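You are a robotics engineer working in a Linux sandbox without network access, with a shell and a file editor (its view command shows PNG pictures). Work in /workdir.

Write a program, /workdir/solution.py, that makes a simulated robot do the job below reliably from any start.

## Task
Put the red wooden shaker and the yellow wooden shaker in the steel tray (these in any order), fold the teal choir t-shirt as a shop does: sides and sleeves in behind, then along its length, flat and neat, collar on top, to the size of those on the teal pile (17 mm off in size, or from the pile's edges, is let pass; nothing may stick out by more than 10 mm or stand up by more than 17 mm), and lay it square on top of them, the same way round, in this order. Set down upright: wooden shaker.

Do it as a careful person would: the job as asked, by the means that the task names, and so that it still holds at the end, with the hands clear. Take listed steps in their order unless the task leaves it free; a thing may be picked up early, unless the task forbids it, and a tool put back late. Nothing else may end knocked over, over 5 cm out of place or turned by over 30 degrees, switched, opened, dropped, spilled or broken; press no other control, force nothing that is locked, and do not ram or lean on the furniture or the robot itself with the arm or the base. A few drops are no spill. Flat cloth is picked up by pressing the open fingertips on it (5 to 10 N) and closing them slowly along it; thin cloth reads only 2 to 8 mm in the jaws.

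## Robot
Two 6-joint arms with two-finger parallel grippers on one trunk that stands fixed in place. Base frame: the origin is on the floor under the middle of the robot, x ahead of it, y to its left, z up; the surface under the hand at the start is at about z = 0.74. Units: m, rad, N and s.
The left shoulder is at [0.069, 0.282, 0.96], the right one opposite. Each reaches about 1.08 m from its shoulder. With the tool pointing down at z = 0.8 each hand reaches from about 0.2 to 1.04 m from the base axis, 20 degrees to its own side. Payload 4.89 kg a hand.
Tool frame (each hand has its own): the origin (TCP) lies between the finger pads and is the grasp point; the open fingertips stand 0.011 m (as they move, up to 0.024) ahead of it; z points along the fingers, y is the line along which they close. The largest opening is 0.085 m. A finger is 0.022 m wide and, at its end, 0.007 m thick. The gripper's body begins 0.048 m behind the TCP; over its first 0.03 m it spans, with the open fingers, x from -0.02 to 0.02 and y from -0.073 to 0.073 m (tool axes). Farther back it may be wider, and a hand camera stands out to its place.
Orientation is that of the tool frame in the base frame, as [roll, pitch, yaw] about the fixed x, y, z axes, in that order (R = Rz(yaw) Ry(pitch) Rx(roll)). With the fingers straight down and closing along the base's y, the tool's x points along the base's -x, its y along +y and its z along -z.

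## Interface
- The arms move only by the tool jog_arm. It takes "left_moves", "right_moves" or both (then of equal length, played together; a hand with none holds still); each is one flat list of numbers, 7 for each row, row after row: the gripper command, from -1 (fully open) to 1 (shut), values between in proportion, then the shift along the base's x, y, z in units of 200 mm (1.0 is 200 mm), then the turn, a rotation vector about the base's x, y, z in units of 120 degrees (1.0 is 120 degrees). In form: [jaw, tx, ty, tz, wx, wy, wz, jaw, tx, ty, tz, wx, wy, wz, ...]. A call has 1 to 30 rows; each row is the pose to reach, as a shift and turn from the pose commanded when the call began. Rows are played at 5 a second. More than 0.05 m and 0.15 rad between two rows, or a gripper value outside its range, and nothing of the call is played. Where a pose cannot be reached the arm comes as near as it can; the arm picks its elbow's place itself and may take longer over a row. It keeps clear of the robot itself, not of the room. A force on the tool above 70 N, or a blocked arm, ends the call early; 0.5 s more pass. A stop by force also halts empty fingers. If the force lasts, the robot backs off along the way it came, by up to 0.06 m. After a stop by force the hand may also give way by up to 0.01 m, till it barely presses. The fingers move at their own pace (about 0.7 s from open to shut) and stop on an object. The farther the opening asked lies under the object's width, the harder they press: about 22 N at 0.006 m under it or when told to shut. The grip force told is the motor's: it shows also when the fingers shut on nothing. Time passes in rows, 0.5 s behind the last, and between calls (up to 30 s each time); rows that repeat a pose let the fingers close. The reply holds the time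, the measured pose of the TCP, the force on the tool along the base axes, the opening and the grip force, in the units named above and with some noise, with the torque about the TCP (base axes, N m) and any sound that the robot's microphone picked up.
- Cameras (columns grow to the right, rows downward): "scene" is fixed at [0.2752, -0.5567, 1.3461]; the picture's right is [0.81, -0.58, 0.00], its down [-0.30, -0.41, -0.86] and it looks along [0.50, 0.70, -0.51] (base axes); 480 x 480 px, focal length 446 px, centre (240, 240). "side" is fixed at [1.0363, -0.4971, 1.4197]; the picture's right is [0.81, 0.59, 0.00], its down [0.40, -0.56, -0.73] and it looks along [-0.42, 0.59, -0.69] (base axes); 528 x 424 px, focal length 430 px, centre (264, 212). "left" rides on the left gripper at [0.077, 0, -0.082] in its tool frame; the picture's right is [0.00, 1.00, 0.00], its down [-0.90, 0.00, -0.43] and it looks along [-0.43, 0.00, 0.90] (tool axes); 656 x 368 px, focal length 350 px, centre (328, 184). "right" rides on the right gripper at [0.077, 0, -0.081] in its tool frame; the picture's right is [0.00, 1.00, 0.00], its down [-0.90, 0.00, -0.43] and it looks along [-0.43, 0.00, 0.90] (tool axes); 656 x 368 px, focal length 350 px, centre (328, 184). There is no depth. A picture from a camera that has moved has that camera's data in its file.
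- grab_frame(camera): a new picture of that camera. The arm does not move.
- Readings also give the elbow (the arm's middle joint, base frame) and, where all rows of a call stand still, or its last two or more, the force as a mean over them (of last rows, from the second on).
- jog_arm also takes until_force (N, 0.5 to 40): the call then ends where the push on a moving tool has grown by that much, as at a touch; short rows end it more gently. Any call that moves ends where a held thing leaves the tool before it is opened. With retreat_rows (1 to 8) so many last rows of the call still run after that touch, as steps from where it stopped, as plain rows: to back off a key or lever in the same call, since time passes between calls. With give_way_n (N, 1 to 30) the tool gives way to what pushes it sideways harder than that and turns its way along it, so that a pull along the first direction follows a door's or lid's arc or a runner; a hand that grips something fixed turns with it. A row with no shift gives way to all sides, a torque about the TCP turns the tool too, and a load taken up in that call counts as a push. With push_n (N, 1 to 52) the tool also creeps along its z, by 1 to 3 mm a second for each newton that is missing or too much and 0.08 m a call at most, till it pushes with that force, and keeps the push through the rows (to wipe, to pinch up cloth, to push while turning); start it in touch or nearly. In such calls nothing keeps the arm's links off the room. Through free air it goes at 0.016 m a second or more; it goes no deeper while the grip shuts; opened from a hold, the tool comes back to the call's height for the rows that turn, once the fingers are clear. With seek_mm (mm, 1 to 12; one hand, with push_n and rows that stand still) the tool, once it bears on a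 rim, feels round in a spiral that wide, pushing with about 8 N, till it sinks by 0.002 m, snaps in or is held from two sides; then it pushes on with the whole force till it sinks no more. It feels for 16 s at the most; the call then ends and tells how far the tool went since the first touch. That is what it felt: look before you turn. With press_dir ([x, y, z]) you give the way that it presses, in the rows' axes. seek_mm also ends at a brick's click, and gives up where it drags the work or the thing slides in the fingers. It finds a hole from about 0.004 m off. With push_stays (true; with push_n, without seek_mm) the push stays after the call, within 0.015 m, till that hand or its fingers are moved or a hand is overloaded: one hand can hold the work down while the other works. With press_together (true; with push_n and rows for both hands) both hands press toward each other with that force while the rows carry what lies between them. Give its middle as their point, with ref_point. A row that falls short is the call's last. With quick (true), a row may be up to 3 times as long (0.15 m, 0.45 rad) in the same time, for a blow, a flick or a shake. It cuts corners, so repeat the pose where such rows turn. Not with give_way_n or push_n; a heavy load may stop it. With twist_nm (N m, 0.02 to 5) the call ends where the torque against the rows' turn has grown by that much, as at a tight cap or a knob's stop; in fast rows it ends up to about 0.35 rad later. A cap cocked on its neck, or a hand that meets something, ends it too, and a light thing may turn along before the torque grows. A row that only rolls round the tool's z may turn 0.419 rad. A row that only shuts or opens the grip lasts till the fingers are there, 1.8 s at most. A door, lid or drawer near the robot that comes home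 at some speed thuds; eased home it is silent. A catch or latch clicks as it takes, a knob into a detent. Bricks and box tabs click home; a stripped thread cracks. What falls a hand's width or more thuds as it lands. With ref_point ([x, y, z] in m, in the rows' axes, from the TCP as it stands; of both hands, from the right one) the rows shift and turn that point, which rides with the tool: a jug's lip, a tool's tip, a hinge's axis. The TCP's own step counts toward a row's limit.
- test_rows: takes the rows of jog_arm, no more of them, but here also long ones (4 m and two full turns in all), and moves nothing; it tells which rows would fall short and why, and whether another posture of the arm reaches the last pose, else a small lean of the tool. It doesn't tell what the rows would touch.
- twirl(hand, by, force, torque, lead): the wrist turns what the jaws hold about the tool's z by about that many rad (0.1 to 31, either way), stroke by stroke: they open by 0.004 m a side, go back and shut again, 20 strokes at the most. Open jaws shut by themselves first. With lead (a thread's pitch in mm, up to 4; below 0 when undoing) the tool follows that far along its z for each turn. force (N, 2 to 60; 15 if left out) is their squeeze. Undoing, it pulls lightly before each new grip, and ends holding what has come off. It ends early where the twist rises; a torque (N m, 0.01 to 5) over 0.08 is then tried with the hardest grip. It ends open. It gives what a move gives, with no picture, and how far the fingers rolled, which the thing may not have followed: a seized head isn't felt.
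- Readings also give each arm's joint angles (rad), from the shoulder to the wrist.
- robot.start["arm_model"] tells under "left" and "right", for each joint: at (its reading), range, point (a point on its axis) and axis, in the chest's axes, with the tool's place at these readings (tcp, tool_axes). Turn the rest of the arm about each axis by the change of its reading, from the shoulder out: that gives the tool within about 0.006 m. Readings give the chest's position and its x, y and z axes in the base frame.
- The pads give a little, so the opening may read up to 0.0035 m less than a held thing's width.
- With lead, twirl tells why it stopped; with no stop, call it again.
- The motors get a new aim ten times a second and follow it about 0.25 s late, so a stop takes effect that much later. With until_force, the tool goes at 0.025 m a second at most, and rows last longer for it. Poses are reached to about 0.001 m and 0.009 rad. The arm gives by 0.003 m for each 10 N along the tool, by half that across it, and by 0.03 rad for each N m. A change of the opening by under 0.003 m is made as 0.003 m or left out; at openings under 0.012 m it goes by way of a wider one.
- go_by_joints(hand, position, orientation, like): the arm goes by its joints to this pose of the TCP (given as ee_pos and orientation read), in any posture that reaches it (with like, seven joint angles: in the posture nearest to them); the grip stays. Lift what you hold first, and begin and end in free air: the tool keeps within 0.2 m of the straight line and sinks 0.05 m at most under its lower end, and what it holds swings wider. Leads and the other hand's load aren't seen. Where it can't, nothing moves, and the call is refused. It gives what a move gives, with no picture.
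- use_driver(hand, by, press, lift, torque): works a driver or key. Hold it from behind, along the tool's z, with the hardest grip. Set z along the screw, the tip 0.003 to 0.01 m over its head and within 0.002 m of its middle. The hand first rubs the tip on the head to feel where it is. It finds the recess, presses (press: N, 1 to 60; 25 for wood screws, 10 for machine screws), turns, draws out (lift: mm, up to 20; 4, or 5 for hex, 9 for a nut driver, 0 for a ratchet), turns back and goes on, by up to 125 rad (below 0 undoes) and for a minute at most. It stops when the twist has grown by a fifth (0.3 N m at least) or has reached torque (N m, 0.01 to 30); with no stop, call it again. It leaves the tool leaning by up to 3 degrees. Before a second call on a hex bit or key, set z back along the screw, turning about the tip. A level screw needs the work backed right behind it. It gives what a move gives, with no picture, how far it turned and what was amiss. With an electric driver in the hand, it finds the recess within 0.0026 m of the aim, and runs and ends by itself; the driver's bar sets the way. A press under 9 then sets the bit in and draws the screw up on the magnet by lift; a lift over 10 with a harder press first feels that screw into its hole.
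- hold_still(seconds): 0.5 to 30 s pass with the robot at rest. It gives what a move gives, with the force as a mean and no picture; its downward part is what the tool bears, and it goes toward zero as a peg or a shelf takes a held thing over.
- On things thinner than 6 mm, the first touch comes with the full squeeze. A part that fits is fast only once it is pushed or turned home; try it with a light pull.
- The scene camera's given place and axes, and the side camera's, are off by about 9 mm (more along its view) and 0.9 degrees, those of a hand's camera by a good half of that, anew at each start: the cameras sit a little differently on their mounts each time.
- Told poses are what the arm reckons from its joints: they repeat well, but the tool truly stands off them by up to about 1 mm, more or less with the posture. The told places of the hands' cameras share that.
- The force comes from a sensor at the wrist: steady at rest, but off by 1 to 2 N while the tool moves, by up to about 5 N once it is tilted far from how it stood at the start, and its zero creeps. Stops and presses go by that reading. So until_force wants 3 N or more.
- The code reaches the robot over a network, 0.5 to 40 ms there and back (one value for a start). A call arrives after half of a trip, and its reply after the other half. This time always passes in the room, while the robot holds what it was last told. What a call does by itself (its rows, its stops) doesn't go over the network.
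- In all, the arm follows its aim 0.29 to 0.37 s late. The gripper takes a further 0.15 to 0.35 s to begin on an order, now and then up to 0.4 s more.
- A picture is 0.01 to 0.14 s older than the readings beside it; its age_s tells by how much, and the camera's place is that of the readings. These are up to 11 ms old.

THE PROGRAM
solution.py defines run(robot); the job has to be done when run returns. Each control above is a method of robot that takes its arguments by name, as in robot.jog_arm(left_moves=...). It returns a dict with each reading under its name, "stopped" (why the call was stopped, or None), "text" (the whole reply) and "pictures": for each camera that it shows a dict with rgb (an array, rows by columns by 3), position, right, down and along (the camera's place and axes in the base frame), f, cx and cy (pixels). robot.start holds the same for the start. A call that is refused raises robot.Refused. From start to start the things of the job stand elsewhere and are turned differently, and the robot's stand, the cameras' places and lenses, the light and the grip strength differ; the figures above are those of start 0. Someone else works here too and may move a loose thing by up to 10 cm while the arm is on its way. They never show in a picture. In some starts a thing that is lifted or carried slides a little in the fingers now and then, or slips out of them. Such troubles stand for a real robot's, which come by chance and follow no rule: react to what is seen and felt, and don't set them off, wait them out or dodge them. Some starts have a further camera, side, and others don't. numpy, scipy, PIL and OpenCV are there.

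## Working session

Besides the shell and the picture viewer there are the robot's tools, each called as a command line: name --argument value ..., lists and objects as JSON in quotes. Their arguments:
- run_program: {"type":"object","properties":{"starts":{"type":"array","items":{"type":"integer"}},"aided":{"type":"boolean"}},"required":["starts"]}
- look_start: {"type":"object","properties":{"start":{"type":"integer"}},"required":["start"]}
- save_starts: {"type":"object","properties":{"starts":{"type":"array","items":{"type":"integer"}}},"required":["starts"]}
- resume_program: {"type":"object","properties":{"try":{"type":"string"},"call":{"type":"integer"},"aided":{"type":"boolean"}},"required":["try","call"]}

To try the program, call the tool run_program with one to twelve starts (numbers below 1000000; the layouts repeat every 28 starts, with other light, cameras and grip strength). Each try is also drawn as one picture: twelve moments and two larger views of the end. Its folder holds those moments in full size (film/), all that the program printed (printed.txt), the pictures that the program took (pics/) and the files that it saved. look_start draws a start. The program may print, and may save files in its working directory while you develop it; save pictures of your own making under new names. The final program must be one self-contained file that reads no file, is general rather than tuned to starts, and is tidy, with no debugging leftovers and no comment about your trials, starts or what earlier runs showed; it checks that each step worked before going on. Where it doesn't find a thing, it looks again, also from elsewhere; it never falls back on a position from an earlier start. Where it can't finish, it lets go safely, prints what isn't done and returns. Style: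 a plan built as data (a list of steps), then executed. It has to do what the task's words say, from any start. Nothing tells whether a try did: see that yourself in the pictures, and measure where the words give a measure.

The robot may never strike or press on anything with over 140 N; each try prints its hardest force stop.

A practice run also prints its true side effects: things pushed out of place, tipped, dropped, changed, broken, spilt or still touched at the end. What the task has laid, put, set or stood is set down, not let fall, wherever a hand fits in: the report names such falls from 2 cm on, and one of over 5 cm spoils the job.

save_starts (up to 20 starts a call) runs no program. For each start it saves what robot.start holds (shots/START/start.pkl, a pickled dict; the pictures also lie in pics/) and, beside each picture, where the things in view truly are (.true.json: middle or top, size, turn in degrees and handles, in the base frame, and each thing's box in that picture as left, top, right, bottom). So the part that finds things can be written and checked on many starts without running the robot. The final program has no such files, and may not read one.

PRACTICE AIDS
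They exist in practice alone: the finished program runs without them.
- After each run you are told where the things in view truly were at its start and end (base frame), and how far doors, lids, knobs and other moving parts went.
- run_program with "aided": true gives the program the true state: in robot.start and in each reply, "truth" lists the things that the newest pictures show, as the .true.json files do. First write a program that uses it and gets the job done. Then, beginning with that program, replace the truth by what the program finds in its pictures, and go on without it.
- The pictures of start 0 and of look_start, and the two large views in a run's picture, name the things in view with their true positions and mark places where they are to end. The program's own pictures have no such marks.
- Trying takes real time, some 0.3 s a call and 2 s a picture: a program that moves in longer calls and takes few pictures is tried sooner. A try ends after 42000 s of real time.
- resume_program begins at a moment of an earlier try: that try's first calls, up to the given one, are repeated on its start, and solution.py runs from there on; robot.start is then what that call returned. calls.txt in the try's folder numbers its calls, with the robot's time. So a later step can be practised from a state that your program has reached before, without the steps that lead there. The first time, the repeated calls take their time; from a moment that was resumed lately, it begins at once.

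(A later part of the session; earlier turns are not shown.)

View /workdir/dev/m.png

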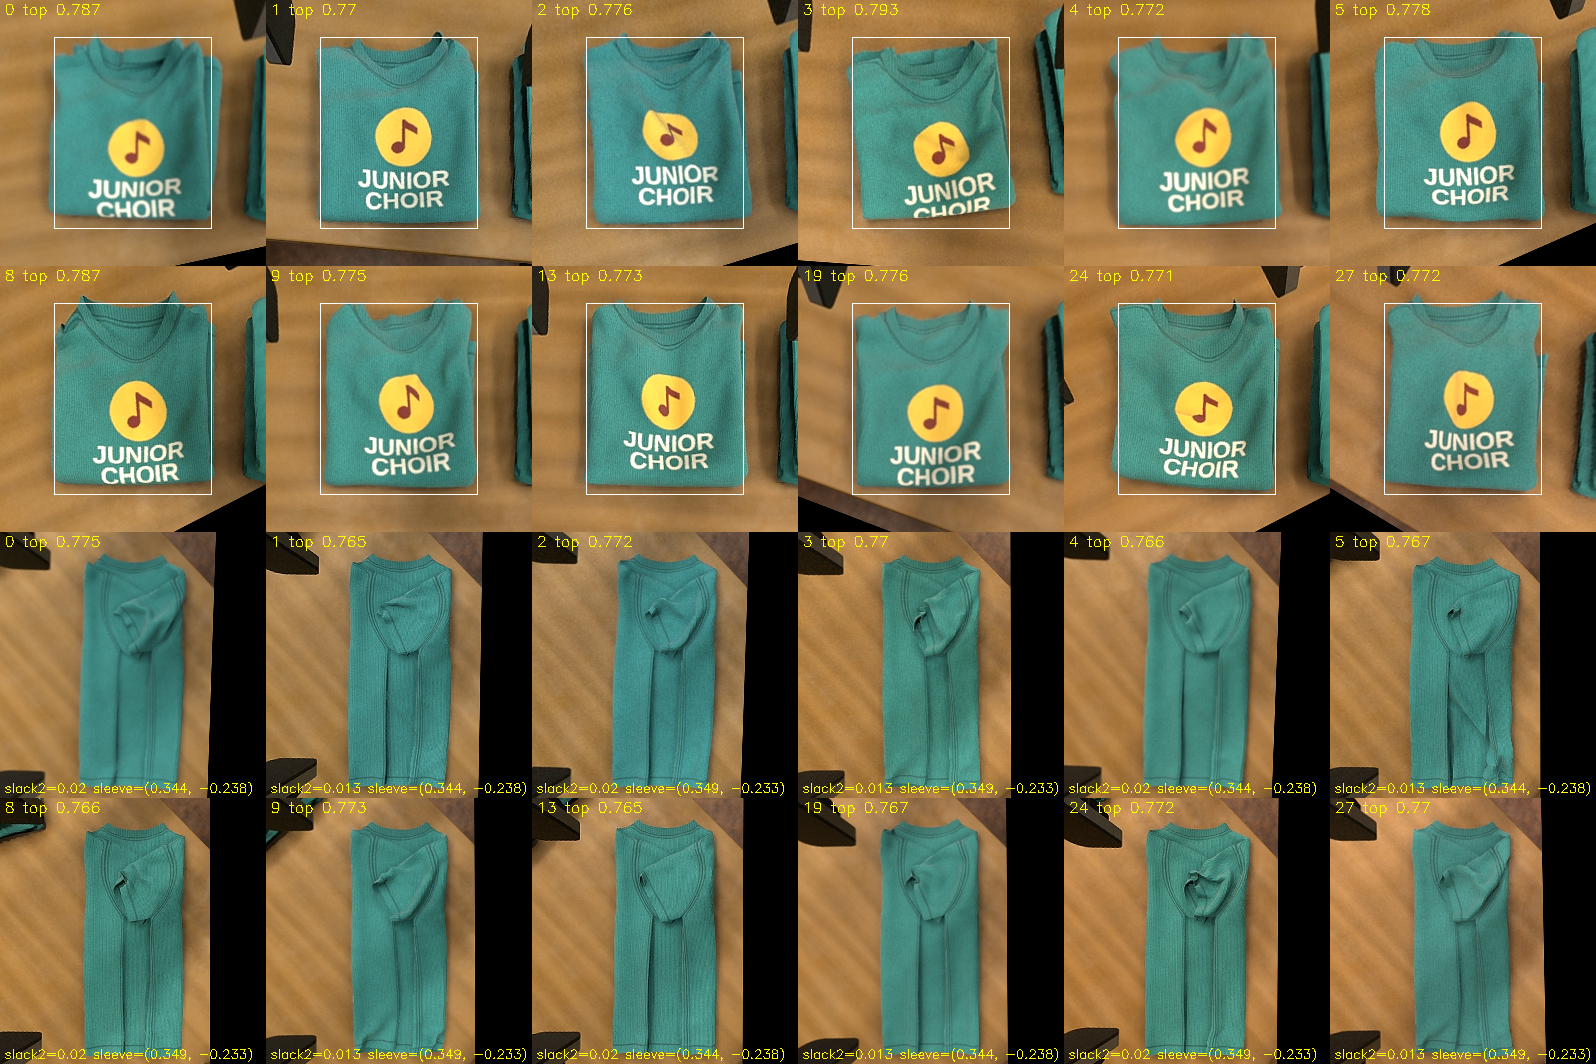

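```bash
cd /workdir && ls && wc -l src/*.py dev/*.py
```

```text
dev
pics
runs
shots
solution.py
src
src_bak1
start0
    73 src/a_base.py
   204 src/b_see.py
   103 src/c_things.py
   112 src/c_wear.py
   148 src/d_arms.py
    88 src/e_look.py
   169 src/f_shakers.py
   213 src/g_cloth.py
    69 src/z_plan.py
    53 dev/dbg.py
    22 dev/e1.py
     4 dev/e10.py
     8 dev/e11.py
    37 dev/e2.py
    37 dev/e3.py
    23 dev/e4.py
    21 dev/e5.py
    25 dev/e6.py
    18 dev/e7.py
    10 dev/e8.py
     8 dev/e9.py
    29 dev/hm.py
    15 dev/k1.py
    36 dev/k2.py
    15 dev/k3.py
    47 dev/kin.py
    12 dev/lay.py
   160 dev/lib.py
    39 dev/lib2.py
    29 dev/load.py
    18 dev/mont.py
    21 dev/o.py
    23 dev/outl.py
    28 dev/st.py
    13 dev/summ.py
    12 dev/survey.py
    26 dev/sv.py
    14 dev/t1.py
    20 dev/t10.py
    14 dev/t11.py
    14 dev/t12.py
    10 dev/t13.py
    13 dev/t14.py
    29 dev/t15.py
    10 dev/t2.py
    19 dev/t3.py
    16 dev/t4.py
    22 dev/t5.py
    16 dev/t6.py
    25 dev/t7.py
    21 dev/t8.py
    19 dev/t9.py
    20 dev/tab.py
    10 dev/v.py
    85 dev/x1.py
    78 dev/x2.py
  2423 total
```

```bash
cd /workdir && cat src/a_base.py src/b_see.py
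```

```text
"""Puts two shakers in a tray, folds a t-shirt as a shop does and lays it on its pile."""
from dataclasses import dataclass

import cv2
import numpy as np
from scipy.optimize import brentq, least_squares, minimize
from scipy.spatial.transform import Rotation

TABLE = 0.74
HANDS = ('left', 'right')

# The shirt's left half as it lies face up: u from the hem to the collar, v to the left.
COLLAR = [(0.436, 0.067), (0.449, 0.053), (0.439, 0.038), (0.433, 0.012)]
OPEN_HALF = [(0.0, 0.166), (0.262, 0.166), (0.247, 0.205), (0.342, 0.261), (0.399, 0.16)] + COLLAR
LOGO_U, LOGO_RADIUS = 0.303, 0.035
FOLDED_LENGTH, FOLDED_WIDTH, FOLDED_THICKNESS = 0.229, 0.189, 0.021
PILE_TOP = TABLE + 2 * FOLDED_THICKNESS
SHAKER_RADIUS, SHAKER_HEIGHT = 0.021, 0.06
TRAY_LENGTH, TRAY_WIDTH, TRAY_FLOOR, TRAY_RIM = 0.15, 0.13, TABLE + 0.004, TABLE + 0.03


class Trouble(Exception):
    """A step did not go as it should."""


# ---------------------------------------------------------------- geometry

def unit(degrees):
    return np.array([np.cos(np.radians(degrees)), np.sin(np.radians(degrees))])


def azimuth(vector):
    return float(np.degrees(np.arctan2(vector[1], vector[0])))


def wrap(degrees, period=360):
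    return (degrees + period / 2) % period - period / 2


def at(point, z):
    return np.array([point[0], point[1], z])


def up(height):
    return np.array([0.0, 0.0, height])


def norm(vector):
    return np.linalg.norm(vector, axis=-1)


@dataclass
class Frame:
    """A place and a heading on the table; u runs along the heading and v to its left."""
    origin: np.ndarray
    heading: float

    @property
    def axes(self):
        return np.array([unit(self.heading), unit(self.heading + 90)])

    def world(self, local):
        return self.origin + np.asarray(local, float) @ self.axes

    def local(self, world):
        return (np.asarray(world, float)[..., :2] - self.origin) @ self.axes.T

    def moved(self, u=0.0, v=0.0, turn=0.0):
        return Frame(self.world([u, v]), self.heading + turn)


def rectangle(length, width):
    return np.array([(-1, -1), (1, -1), (1, 1), (-1, 1)]) * (length / 2, width / 2)


# ---------------------------------------------------------------- pictures

class View:
    """A hand camera's picture. The mount is how far the camera sits off its given place."""

    def __init__(self, picture, pose, opening, mount):
        self.picture = picture
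        self.rgb = cv2.GaussianBlur(picture['rgb'].astype(np.float32), (0, 0), 0.8)
        self.middle = np.array([picture['cx'], picture['cy']]) - 0.5
        self.remount(mount)
        self.clear = self._clear_of_fingers(pose, opening)
        red, green, blue = cv2.split(self.rgb)
        teal = ((green - red) / (green + red + 20) > 0.07).astype(np.uint8)
        self.teal = cv2.morphologyEx(teal, cv2.MORPH_OPEN, disc(3))
        among_teal = cv2.morphologyEx(self.teal, cv2.MORPH_CLOSE, disc(25)) > 0
        pale = (blue > 0.66 * red) & (red > 1.5 * np.median(red[self.teal > 0]) if self.teal.any() else False)
        self.lettering = among_teal & pale & (red > 0.8 * green)

    def remount(self, mount):
        given = np.array([self.picture[key] for key in ('right', 'down', 'along')], float).T
        self.position = np.array(self.picture['position'], float) + given @ mount[:3]
        self.axes = given @ Rotation.from_rotvec(mount[3:]).as_matrix()

    def pixels(self, points):
        local = (np.asarray(points, float) - self.position) @ self.axes
        return self.middle + self.picture['f'] * local[..., :2] / np.maximum(local[..., 2:], 0.01)

    def ground(self, pixels, z):
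        """Where the rays through these pixels meet the level z."""
        flat = (np.asarray(pixels, float) - self.middle) / self.picture['f']
        rays = flat @ self.axes[:, :2].T + self.axes[:, 2]
        reach = (z - self.position[2]) / np.minimum(rays[..., 2], -0.01)
        return self.position[:2] + reach[..., None] * rays[..., :2]

    def sample(self, image, points):
        """The image's values at points in the room; zero outside of the picture."""
        pixels = self.pixels(points).astype(np.float32)
        rows = pixels.reshape(-1, pixels.shape[-2], 2)
        return cv2.remap(image, rows, None, cv2.INTER_LINEAR).reshape(pixels.shape[:-1] + image.shape[2:])

    def _clear_of_fingers(self, pose, opening):
        position, orientation = pose
        clear = np.zeros(self.rgb.shape[:2], np.uint8)
        clear[3:-3, 3:-3] = 1
        inner, tip = opening / 2 - 0.004, 0.026 - 0.013 * (opening / 0.085) ** 2
        finger = [(x, y, z) for x in (-0.014, 0.014) for y, z in
                  ((inner, tip), (inner + 0.014, tip), (inner, -0.04), (inner + 0.034, -0.04))]
        for side in (-1, 1):
            corners = self.pixels(position + (np.array(finger) * (1, side, 1)) @ orientation.T)
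            cv2.fillConvexPoly(clear, cv2.convexHull(corners.astype(np.int32)), 0)
        return clear

    def tints(self):
        """How much redder and how much bluer than the table top each pixel is."""
        red, green, blue = cv2.split(np.log(cv2.GaussianBlur(self.rgb, (0, 0), 1.0) + 4))
        redness, blueness = red - green, blue - green
        wood = (self.clear > 0) & (abs(redness - 0.32) < 0.14) & (abs(blueness + 0.6) < 0.25)
        if wood.sum() < 500:
            raise Trouble('the table is not in view')
        return redness - np.median(redness[wood]), blueness - np.median(blueness[wood])

    def paint(self, colour):
        redness, blueness = self.tints()
        painted = redness > 0.22 if colour == 'red' else \
            (3 * redness + blueness < -0.5) & (blueness < 0.05) & (abs(redness + 0.1) < 0.25)
        painted = cv2.morphologyEx(painted.astype(np.uint8) & self.clear, cv2.MORPH_OPEN, disc(5))
        return cv2.morphologyEx(painted, cv2.MORPH_CLOSE, disc(13))

    def cloth(self):
        """The teal patches, with their prints filled in, as contours."""
        closed = cv2.morphologyEx(self.teal | self.lettering, cv2.MORPH_CLOSE, disc(5))
        return [contour[:, 0] for contour in outer_contours(closed) if cv2.contourArea(contour) > 1500]

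    def cloth_edge(self):
        """Pixels on the cloth's visible outline, and for each a pixel just outside of it."""
        edge, outside = [np.zeros((0, 2))], [np.zeros((0, 2))]
        for contour in self.cloth():
            along = (np.roll(contour, -4, 0) - np.roll(contour, 4, 0)).astype(float)
            normal = along[:, ::-1] * (-1, 1) / np.maximum(norm(along), 1e-6)[:, None]
            seen = self.clear[contour[:, 1], contour[:, 0]] > 0
            edge.append((contour + 0.5 * normal)[seen][::2])
            outside.append((contour + 1.5 * normal)[seen][::2])
        return np.vstack(edge), np.vstack(outside)

    def outline(self, near_z, far_z=None):
        """The cloth's outline on the table. Edges that face the camera lie at near_z, others at far_z."""
        edge, outside = self.cloth_edge()
        points = self.ground(edge, near_z)
        along = self.ground(edge + (outside - edge)[:, ::-1] * (1, -1), near_z) - points
        normals = along[:, ::-1] * (1, -1) / np.maximum(norm(along), 1e-9)[:, None]
        normals *= np.sign(np.sum(normals * (self.ground(outside, near_z) - points), axis=1))[:, None]
        if far_z is not None:
            away = np.sum(normals * (points - self.position[:2]), axis=1) > 0
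            points[away] = self.ground(edge[away], far_z)
        return Outline(points, normals)

    def logos(self):
        """The rims, in pixels, of the whole yellow discs that lie on teal cloth."""
        red, green, blue = cv2.split(self.rgb)
        on_cloth = np.zeros_like(self.teal)
        cv2.drawContours(on_cloth, self.cloth(), -1, 1, cv2.FILLED)
        yellow = (on_cloth > 0) & (red > green) & (red - blue > 0.3 * red + 10)
        rims = []
        for contour in outer_contours(yellow.astype(np.uint8)):
            rim = cv2.convexHull(contour)[:, 0].astype(float)
            area = cv2.contourArea(self.ground(rim, TABLE + 0.02).astype(np.float32))
            if 0.55 < area / (np.pi * LOGO_RADIUS ** 2) < 1.4:
                rims.append(rim)
        return rims

    def logo_places(self, z):
        return [centroid(self.ground(rim, z)) for rim in self.logos()]


def disc(size):
    return cv2.getStructuringElement(cv2.MORPH_ELLIPSE, (size, size))


def outer_contours(mask):
    return cv2.findContours(mask, cv2.RETR_EXTERNAL, cv2.CHAIN_APPROX_NONE)[0]


def centroid(polygon):
    moments = cv2.moments((polygon * 1000).astype(np.float32))
    return np.array([moments['m10'], moments['m01']]) / moments['m00'] / 1000


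def edge_gaps(polygon, points, normals):
    """For each point: how far it lies outside of, and how far from, the nearest edge that faces its way."""
    along = np.roll(polygon, -1, 0) - polygon
    outward = along[:, ::-1] * (1, -1) / norm(along)[:, None]
    offsets = points[:, None] - polygon
    share = np.clip(np.sum(offsets * along, axis=2) / norm(along) ** 2, 0, 1)
    distance = norm(offsets - share[..., None] * along) + (normals @ outward.T < 0.6)
    nearest, rows = distance.argmin(axis=1), np.arange(len(points))
    return np.sum(offsets[rows, nearest] * outward[nearest], axis=1), distance[rows, nearest], outward[nearest]


@dataclass
class Outline:
    """Points along the edge of cloth, each with its outward direction."""
    points: np.ndarray
    normals: np.ndarray

    def __add__(self, other):
        return Outline(np.vstack([self.points, other.points]), np.vstack([self.normals, other.normals]))

    def local(self, frame):
        return frame.local(self.points), self.normals @ frame.axes.T

    def around(self, point, radius):
        near = norm(self.points - point) < radius
        return Outline(self.points[near], self.normals[near])

    def fit(self, polygon, frame, gates=(0.08, 0.05, 0.03, 0.02, 0.012, 0.008, 0.008)):
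        """Moves the frame till the polygon in it lies on the outline."""
        for gate in np.repeat(gates, 2):
            points, normals = self.local(frame)
            gap, distance, outward = edge_gaps(polygon, points, normals)
            weight = np.clip(1 - (distance / gate) ** 2, 0, 1)[:, None]
            lever = points[:, 0] * outward[:, 1] - points[:, 1] * outward[:, 0]
            system = np.column_stack([outward, lever]) * weight
            u, v, turn = np.linalg.solve(system.T @ system + np.diag([1, 1, 0.02]), system.T @ (gap * weight[:, 0]))
            frame = frame.moved(u, v, np.degrees(turn))
        return frame

    def cover(self, polygon, frame, within=0.008):
        """The share of the polygon's edge that the outline runs along."""
        ends = np.roll(polygon, -1, 0)
        marks = np.vstack([np.linspace(a, b, int(norm(b - a) / 0.01) + 1, endpoint=False) for a, b in zip(polygon, ends)])
        if not len(self.points):
            return 0.0
        return float(np.mean(norm(marks[:, None] - frame.local(self.points)).min(axis=1) < within))

    def side(self, frame, start, end, gate=0.03):
        """The straight edge near the one from start to end (cloth on its left), as its two ends."""
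        start, end = np.array(start, float), np.array(end, float)
        length = norm(end - start)
        edge = Frame(frame.world(start), frame.heading + azimuth(end - start))
        points, normals = self.local(edge)
        along, across = points[(points[:, 0] > 0) & (points[:, 0] < length)
                               & (abs(points[:, 1]) < gate) & (normals[:, 1] < -0.8)].T
        if len(along) < 8 or np.ptp(along) < 0.3 * length:
            raise Trouble('an edge of the cloth is not where it should be')
        line = np.array([0.0, np.median(across)])
        for scale in (0.01, 0.006, 0.004, 0.003):
            line = np.polyfit(along, across, 1, w=1 / (1 + ((across - np.polyval(line, along)) / scale) ** 2))
        return frame.local(edge.world([(s, np.polyval(line, s)) for s in (0, length)]))

    def farthest(self, frame, v, half_width, u_range):
        """How far along u the cloth reaches in the lane about v."""
        u, across = frame.local(self.points).T
        lane = u[(abs(across - v) < half_width) & (u > u_range[0]) & (u < u_range[1])]
        if len(lane) < 2:
            raise Trouble('an end of the cloth is not where it should be')
        return float(np.sort(lane)[-2])

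    def reach(self, frame, v, usual):
        """Where the end of the cloth crosses the lane about v; as usual, if it is not seen there."""
        u, across = frame.local(self.points).T
        lane = u[(abs(across - v) < 0.006) & (abs(u - usual) < 0.025) & (self.normals @ unit(frame.heading) > 0.5)]
        return float(np.median(lane)) if len(lane) else usual
```

```bash
cd /workdir && cat src/g_cloth.py src/z_plan.py
```

```text
# ---------------------------------------------------------------- handling cloth

EMPTY_JAWS = 0.0012


@dataclass
class Grip:
    """Where a hand is to press on cloth. The fingers close across the yaw and lean along it as reach demands."""
    point: np.ndarray
    yaw: float
    opening: float
    height: float = 0.0005
    lean: np.ndarray = None

    def aim(self, hand, above=0.0):
        lean = min(stance(hand, self.point, self.yaw), 35) * unit(self.yaw) if self.lean is None else self.lean
        z = TABLE + self.height + 0.011 * np.sin(np.radians(norm(lean))) + above
        return Aim(at(self.point, z), self.yaw, lean, self.opening)


def approach(arms, grips, heights):
    arms.move({hand: [grip.aim(hand, above) for above in heights] for hand, grip in grips.items()})


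def pinch(arms, grips):
    """Presses the open fingertips on the cloth and closes them slowly along it."""
    approach(arms, grips, (0.08, 0.03, 0))
    arms.move({hand: [Aim(arms.tip(hand) + (-1) ** row * at(0.0003 * unit(grip.yaw), 0),
                          opening=grip.opening * max(1 - row / 4, 0)) for row in range(1, 8)]
               for hand, grip in grips.items()}, push_n=7, press_dir=DOWN)
    check_hold(arms, grips)


def check_hold(arms, hands):
    for hand in hands:
        if arms.width(hand) < EMPTY_JAWS:
            raise Trouble(f'the {hand} hand has no cloth in it')


def carry(arms, hands, frame, stations, upright=False, **options):
    """Moves hands as if they were fixed to the frame, which goes through stations of (frame, height)."""
    ways = {}
    for hand in hands:
        state = arms.state(hand)
        ways[hand] = [Aim(at(goal.world(frame.local(state[:2])), state[2] if z is None else z),
                          state[3] + goal.heading - frame.heading, state[4:6] * (1 - upright * (index + 1) / len(stations)))
                      for index, (goal, z) in enumerate(stations)]
    arms.move(ways, **options)


def between(frame, goal, count):
    """Frames that lead from one to the other in even steps."""
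    return [Frame(frame.origin + share * (goal.origin - frame.origin), frame.heading + share * (goal.heading - frame.heading))
            for share in np.arange(1, count + 1) / count]


def slide(job, grips, goal):
    """Slides the shirt over the table under open fingers, till its frame is at the goal."""
    arms, shirt = job.arms, job.shirt
    approach(arms, grips, (0.08, 0.012))
    for hand in grips:
        if not arms.shift([hand], up(-0.04), until_force=3):
            raise Trouble(f'the {hand} hand did not touch the shirt')
    middle = shirt.frame.local(shirt.middle)
    frames = between(shirt.frame.moved(*middle), goal.moved(*middle), 6)
    carry(arms, grips, shirt.frame.moved(*middle), [(frame, None) for frame in frames], speed=0.1, push_n=3, press_dir=DOWN)
    job.shirt = Shirt(shirt.stage, goal)
    arms.shift(grips, up(0.06))


def brush_off(arms, way, reach):
    """Lets go of an edge that has been folded over, and brushes it out flat the way it came."""
    arms.move({hand: [Aim(arms.tip(hand) + at(0.015 * way, 0), opening=0.04)] for hand in HANDS})
    arms.move({hand: [Aim(arms.tip(hand) + at(reach * way, 0.002)), Aim(arms.tip(hand) + at(reach * way, 0.06))]
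               for hand in HANDS}, speed=0.12)


# ---------------------------------------------------------------- folding

PINCH_LINE = -0.097
TUNE = dict(bite3=0.02, sleeve=(0.344, -0.238), slack2=0.02, sweep2=0.03, sweep3=0.03, arc3=0.11, beyond=0.005, land3=0.02, stretch3=0.002)


def tray_side(job):
    return job.tray.world(rectangle(TRAY_LENGTH, TRAY_WIDTH))[:, 1].min()


def fold_first_side(job):
    """Lifts the shirt by its right fold line, and draws it over the table's edge so that it lands face down."""
    arms, shirt, edge = job.arms, job.shirt.frame, job.table_edge
    hem, shoulder = job.shirt.spot(0.018, PINCH_LINE), job.shirt.spot(0.397, PINCH_LINE)
    turn = next((turn for turn in (0, 10, 20) if stance('left', hem, shirt.heading - turn) <= 22), 30)
    park(arms, 'right')
    pinch(arms, {'left': Grip(hem, shirt.heading - turn, 0.036)})
    arms.move({'left': [Aim(arms.tip('left') + up(0.005), lean=33 * unit(-75))]})
    pinch(arms, {'right': Grip(shoulder, shirt.heading, 0.036)})
    arms.shift(['right'], at(0.003 * unit(shirt.heading), 0.005))

    held = Frame(hem, shirt.heading).moved(0.19)
    lifted = Frame(held.origin + (-0.05, 0.02), held.heading - 3)
    y = tray_side(job) - 0.04 - 0.208
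    hanging = Frame(np.array([edge - 0.12, y]), -90)
    rise = zip([lifted] + between(lifted, hanging, 12), np.linspace(0.81, 1.09, 13))
    carry(arms, HANDS, held, list(rise), upright=True)
    check_hold(arms, HANDS)
    wipe = [(-0.12, 0.09), (-0.04, 0.045), (0.28, 0.035), (0.35, 0.008)]
    carry(arms, HANDS, hanging, [(Frame(np.array([edge + x, y]), -90), TABLE + z) for x, z in wipe], speed=0.17)
    job.shirt = Shirt(HALF_FOLDED, Frame(np.array([edge + 0.37, y]), -90).moved(-0.208, -HALF_WIDTH))
    arms.grip(left=0.03, right=0.03)
    arms.shift(HANDS, up(0.06))


def fold_second_side(job):
    """Turns the other side over by the hem's corner and the sleeve's tip."""
    arms, shirt = job.arms, job.shirt
    frame, across = shirt.frame, unit(shirt.frame.heading + 90)
    fold = np.polyfit(*shirt.outline.side(frame, (0.37, HALF_WIDTH), (0.04, HALF_WIDTH)).T, 1)
    grips = {'left': Grip(shirt.spot(0.02, -0.15), frame.heading, 0.036),
             'right': Grip(shirt.spot(*TUNE['sleeve']), frame.heading, 0.028)}
    pinch(arms, grips)
    ways = {}
    for hand, slack in zip(HANDS, (0.012, TUNE['slack2'])):
        u, v = frame.local(grips[hand].point)
        radius = np.polyval(fold, u) - FOLDED_WIDTH - 0.003 - v - slack
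        ways[hand] = [Aim(at(grips[hand].point + radius * (1 - np.cos(angle)) * across,
                             TABLE + 0.008 + 0.007 * angle / np.pi + 0.75 * radius * np.sin(angle)))
                      for angle in np.linspace(0, np.pi, 7)[1:]]
    arms.move(ways, speed=0.15)
    job.shirt = Shirt(STRIP, frame)
    brush_off(arms, across, TUNE['sweep2'])


def slanted(job):
    """Where the strip has to lie for both hands to reach its shoulders."""
    return Frame(np.array([job.table_edge + 0.385, tray_side(job) - 0.11]), -135)


def turn_strip(job):
    frame, goal = job.shirt.frame, slanted(job)
    lean = stance('left', goal.world([0.06, -0.05]), outward('left', goal.origin)) * unit(outward('left', goal.origin))
    slide(job, {'left': Grip(frame.world([0.06, -0.05]), frame.heading + 75, 0.02, 0.012, lean),
                'right': Grip(frame.world([0.35, 0]), frame.heading + 180, WIDE_OPEN, 0.012)}, goal)


def fold_length(job):
    """Takes both shoulders, draws the strip back within reach, and turns its collar end over onto the hem."""
    arms, shirt = job.arms, job.shirt
    frame, yaw = shirt.frame, shirt.frame.heading + 90
    lanes = dict(zip(HANDS, (-0.078, 0.078)))
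    ends = {hand: shirt.outline.reach(frame, v, 0.427) for hand, v in lanes.items()}
    grips = {hand: Grip(frame.world([ends[hand] - TUNE['bite3'], v]), yaw, 0.042, 0.002) for hand, v in lanes.items()}
    grips['left'].lean = max(stance('left', grips['left'].point, yaw), 22) * unit(yaw)
    pinch(arms, grips)

    start = np.mean(list(ends.values())) - TUNE['bite3']
    draw = next(draw for draw in np.arange(0.03, 0.3, 0.01) if stance('right', frame.world([draw, 0.078]), yaw, 0.8) <= 5)
    drawn = frame.moved(draw)
    arms.move({hand: [Aim(arms.tip(hand) + at(np.sign(v) * TUNE['stretch3'] / 2 * unit(yaw), 0.015))] for hand, v in lanes.items()})
    height = TUNE['arc3']
    arc = [(start, 0.025), (start - 0.03, 0.6 * height), (start - 0.1, 0.92 * height), (0.21, height), (0.1, 0.85 * height)]
    carry(arms, HANDS, frame.moved(start), [(drawn.moved(u), TABLE + z) for u, z in arc], speed=0.15)
    check_hold(arms, HANDS)
    hem = find_hem(arms, drawn)
    carry(arms, HANDS, drawn.moved(0.1), [(hem.moved(0.03), TABLE + 0.5 * height),
                                          (hem.moved(-TUNE['beyond']), TABLE + TUNE['land3'])], speed=0.12)
    job.shirt = Shirt(PACKET, hem.moved(0.18, 0, 180))
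    brush_off(arms, -unit(frame.heading), TUNE['sweep3'])


def find_hem(arms, frame):
    """The strip's frame, set on its hem as the right hand sees it from above."""
    outline = arms.look('right').outline(TABLE + 0.004)
    try:
        return frame.moved(outline.side(frame, (0, 0.08), (0, -0.02), gate=0.04)[:, 0].mean())
    except Trouble:
        return frame


# ---------------------------------------------------------------- onto the pile

def beside_pile(job):
    return job.pile.frame.moved(0, 0.23)


def bring_beside_pile(job):
    shirt = job.shirt
    slide(job, {'right': Grip(shirt.frame.world([0.1, 0]), shirt.frame.heading, WIDE_OPEN, 0.02)}, beside_pile(job))


def lay_on_pile(job):
    """Takes the packet by the middle of its right side and draws it onto the pile, shaking it out flat."""
    arms, packet, pile = job.arms, job.shirt, job.pile.frame
    left = unit(packet.frame.heading + 90)
    u, v = 0.105, packet.sides()[0][:, 1].mean()
    pinch(arms, {'right': Grip(packet.frame.world([u, v + 0.02]), packet.frame.heading, 0.05, 0.002, 10 * left)})
    arms.move({'right': [Aim(at(arms.tip('right') + at(0.01 * left, 0), 0.84), pile.heading, 35 * left)]}, speed=0.12)
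    way = [(0, 0.034, 0.85), (0, -0.036, 0.83), (0, -0.071, 0.795),
           (0.035, -0.074, 0.797), (-0.025, -0.077, 0.797), (0.025, -0.079, 0.797), (-0.012, -0.081, 0.797), (0.008, -0.081, 0.797)]
    arms.move({'right': [Aim(at(pile.world([u + along, across]), z)) for along, across, z in way]}, speed=0.12)
    check_hold(arms, ['right'])
    job.shirt = Shirt(PACKET, pile)
    job.laid = True
    arms.grip(right=0.03)
    arms.shift(['right'], at(-0.012 * left, 0.05))


def look_at_top(job):
    arms, pile = job.arms, job.pile
    for yaw in (0, 70, -70):
        arms.move({'right': [vantage(pile.middle - 0.04 * unit(yaw), 0.36, yaw)]})
        arms.look('right')


# ---------------------------------------------------------------- the plan

@dataclass
class Step:
    """An action, and the looks and the check that tell whether it is still needed."""
    name: str
    looks: list
    done: callable
    action: callable = None
    tries: int = 3


def let_go(arms):
    """Sets down whatever a hand still holds, opens both hands and lifts them clear."""
    for hand in HANDS:
        try:
            if arms.openings[hand] == SHUT:
                arms.grip(**{hand: SHUT})
                if arms.width(hand) > 0.001:
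                    arms.move({hand: [Aim(at(arms.tip(hand), TABLE))]}, until_force=4)
                arms.grip(**{hand: min(arms.width(hand) + 0.025, WIDE_OPEN)})
            if arms.tip(hand)[2] < 0.89:
                arms.move({hand: [Aim(at(arms.tip(hand), 0.9))]}, speed=0.15)
        except Trouble as trouble:
            print(f'While letting go: {trouble}')


def carry_out(step, job):
    for tried in range(step.tries + 1):
        try:
            for look in step.looks:
                look(job)
            if step.done(job):
                return True
            if tried < step.tries:
                step.action(job)
        except Trouble as trouble:
            print(f'{step.name}: {trouble}')
            let_go(job.arms)
    return False


def lies_at(job, goal, distance, angle):
    frame = job.shirt.frame
    return norm(frame.origin - goal.origin) < distance and abs(wrap(frame.heading - goal.heading)) < angle


PLAN = [
    Step('look the table over', [survey], lambda job: True),
    Step('put the shakers in the tray', [look_at_shakers], shakers_in_tray, put_shaker_in_tray, tries=10),
    Step('fold the first side in', [look_at_shirt], lambda job: job.shirt.stage >= HALF_FOLDED, fold_first_side),
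    Step('fold the second side in', [look_at_shirt], lambda job: job.shirt.stage >= STRIP, fold_second_side),
    Step('turn the strip', [look_at_shirt], lambda job: lies_at(job, slanted(job), 0.03, 7), turn_strip),
    Step('fold it along its length', [look_at_shirt], lambda job: job.shirt.stage == PACKET, fold_length),
    Step('bring it beside the pile', [look_at_pile, look_at_shirt], lambda job: lies_at(job, beside_pile(job), 0.015, 2), bring_beside_pile),
    Step('lay it on the pile', [], lambda job: job.laid, lay_on_pile, tries=1),
    Step('look', [look_at_top], lambda job: True),
]


def run(robot):
    job = Job(Arms(robot))
    for index, step in enumerate(PLAN):
        if not carry_out(step, job):
            print('Not done:', '; '.join(step.name for step in PLAN[index:]))
            return
    print('The job is done.')
```

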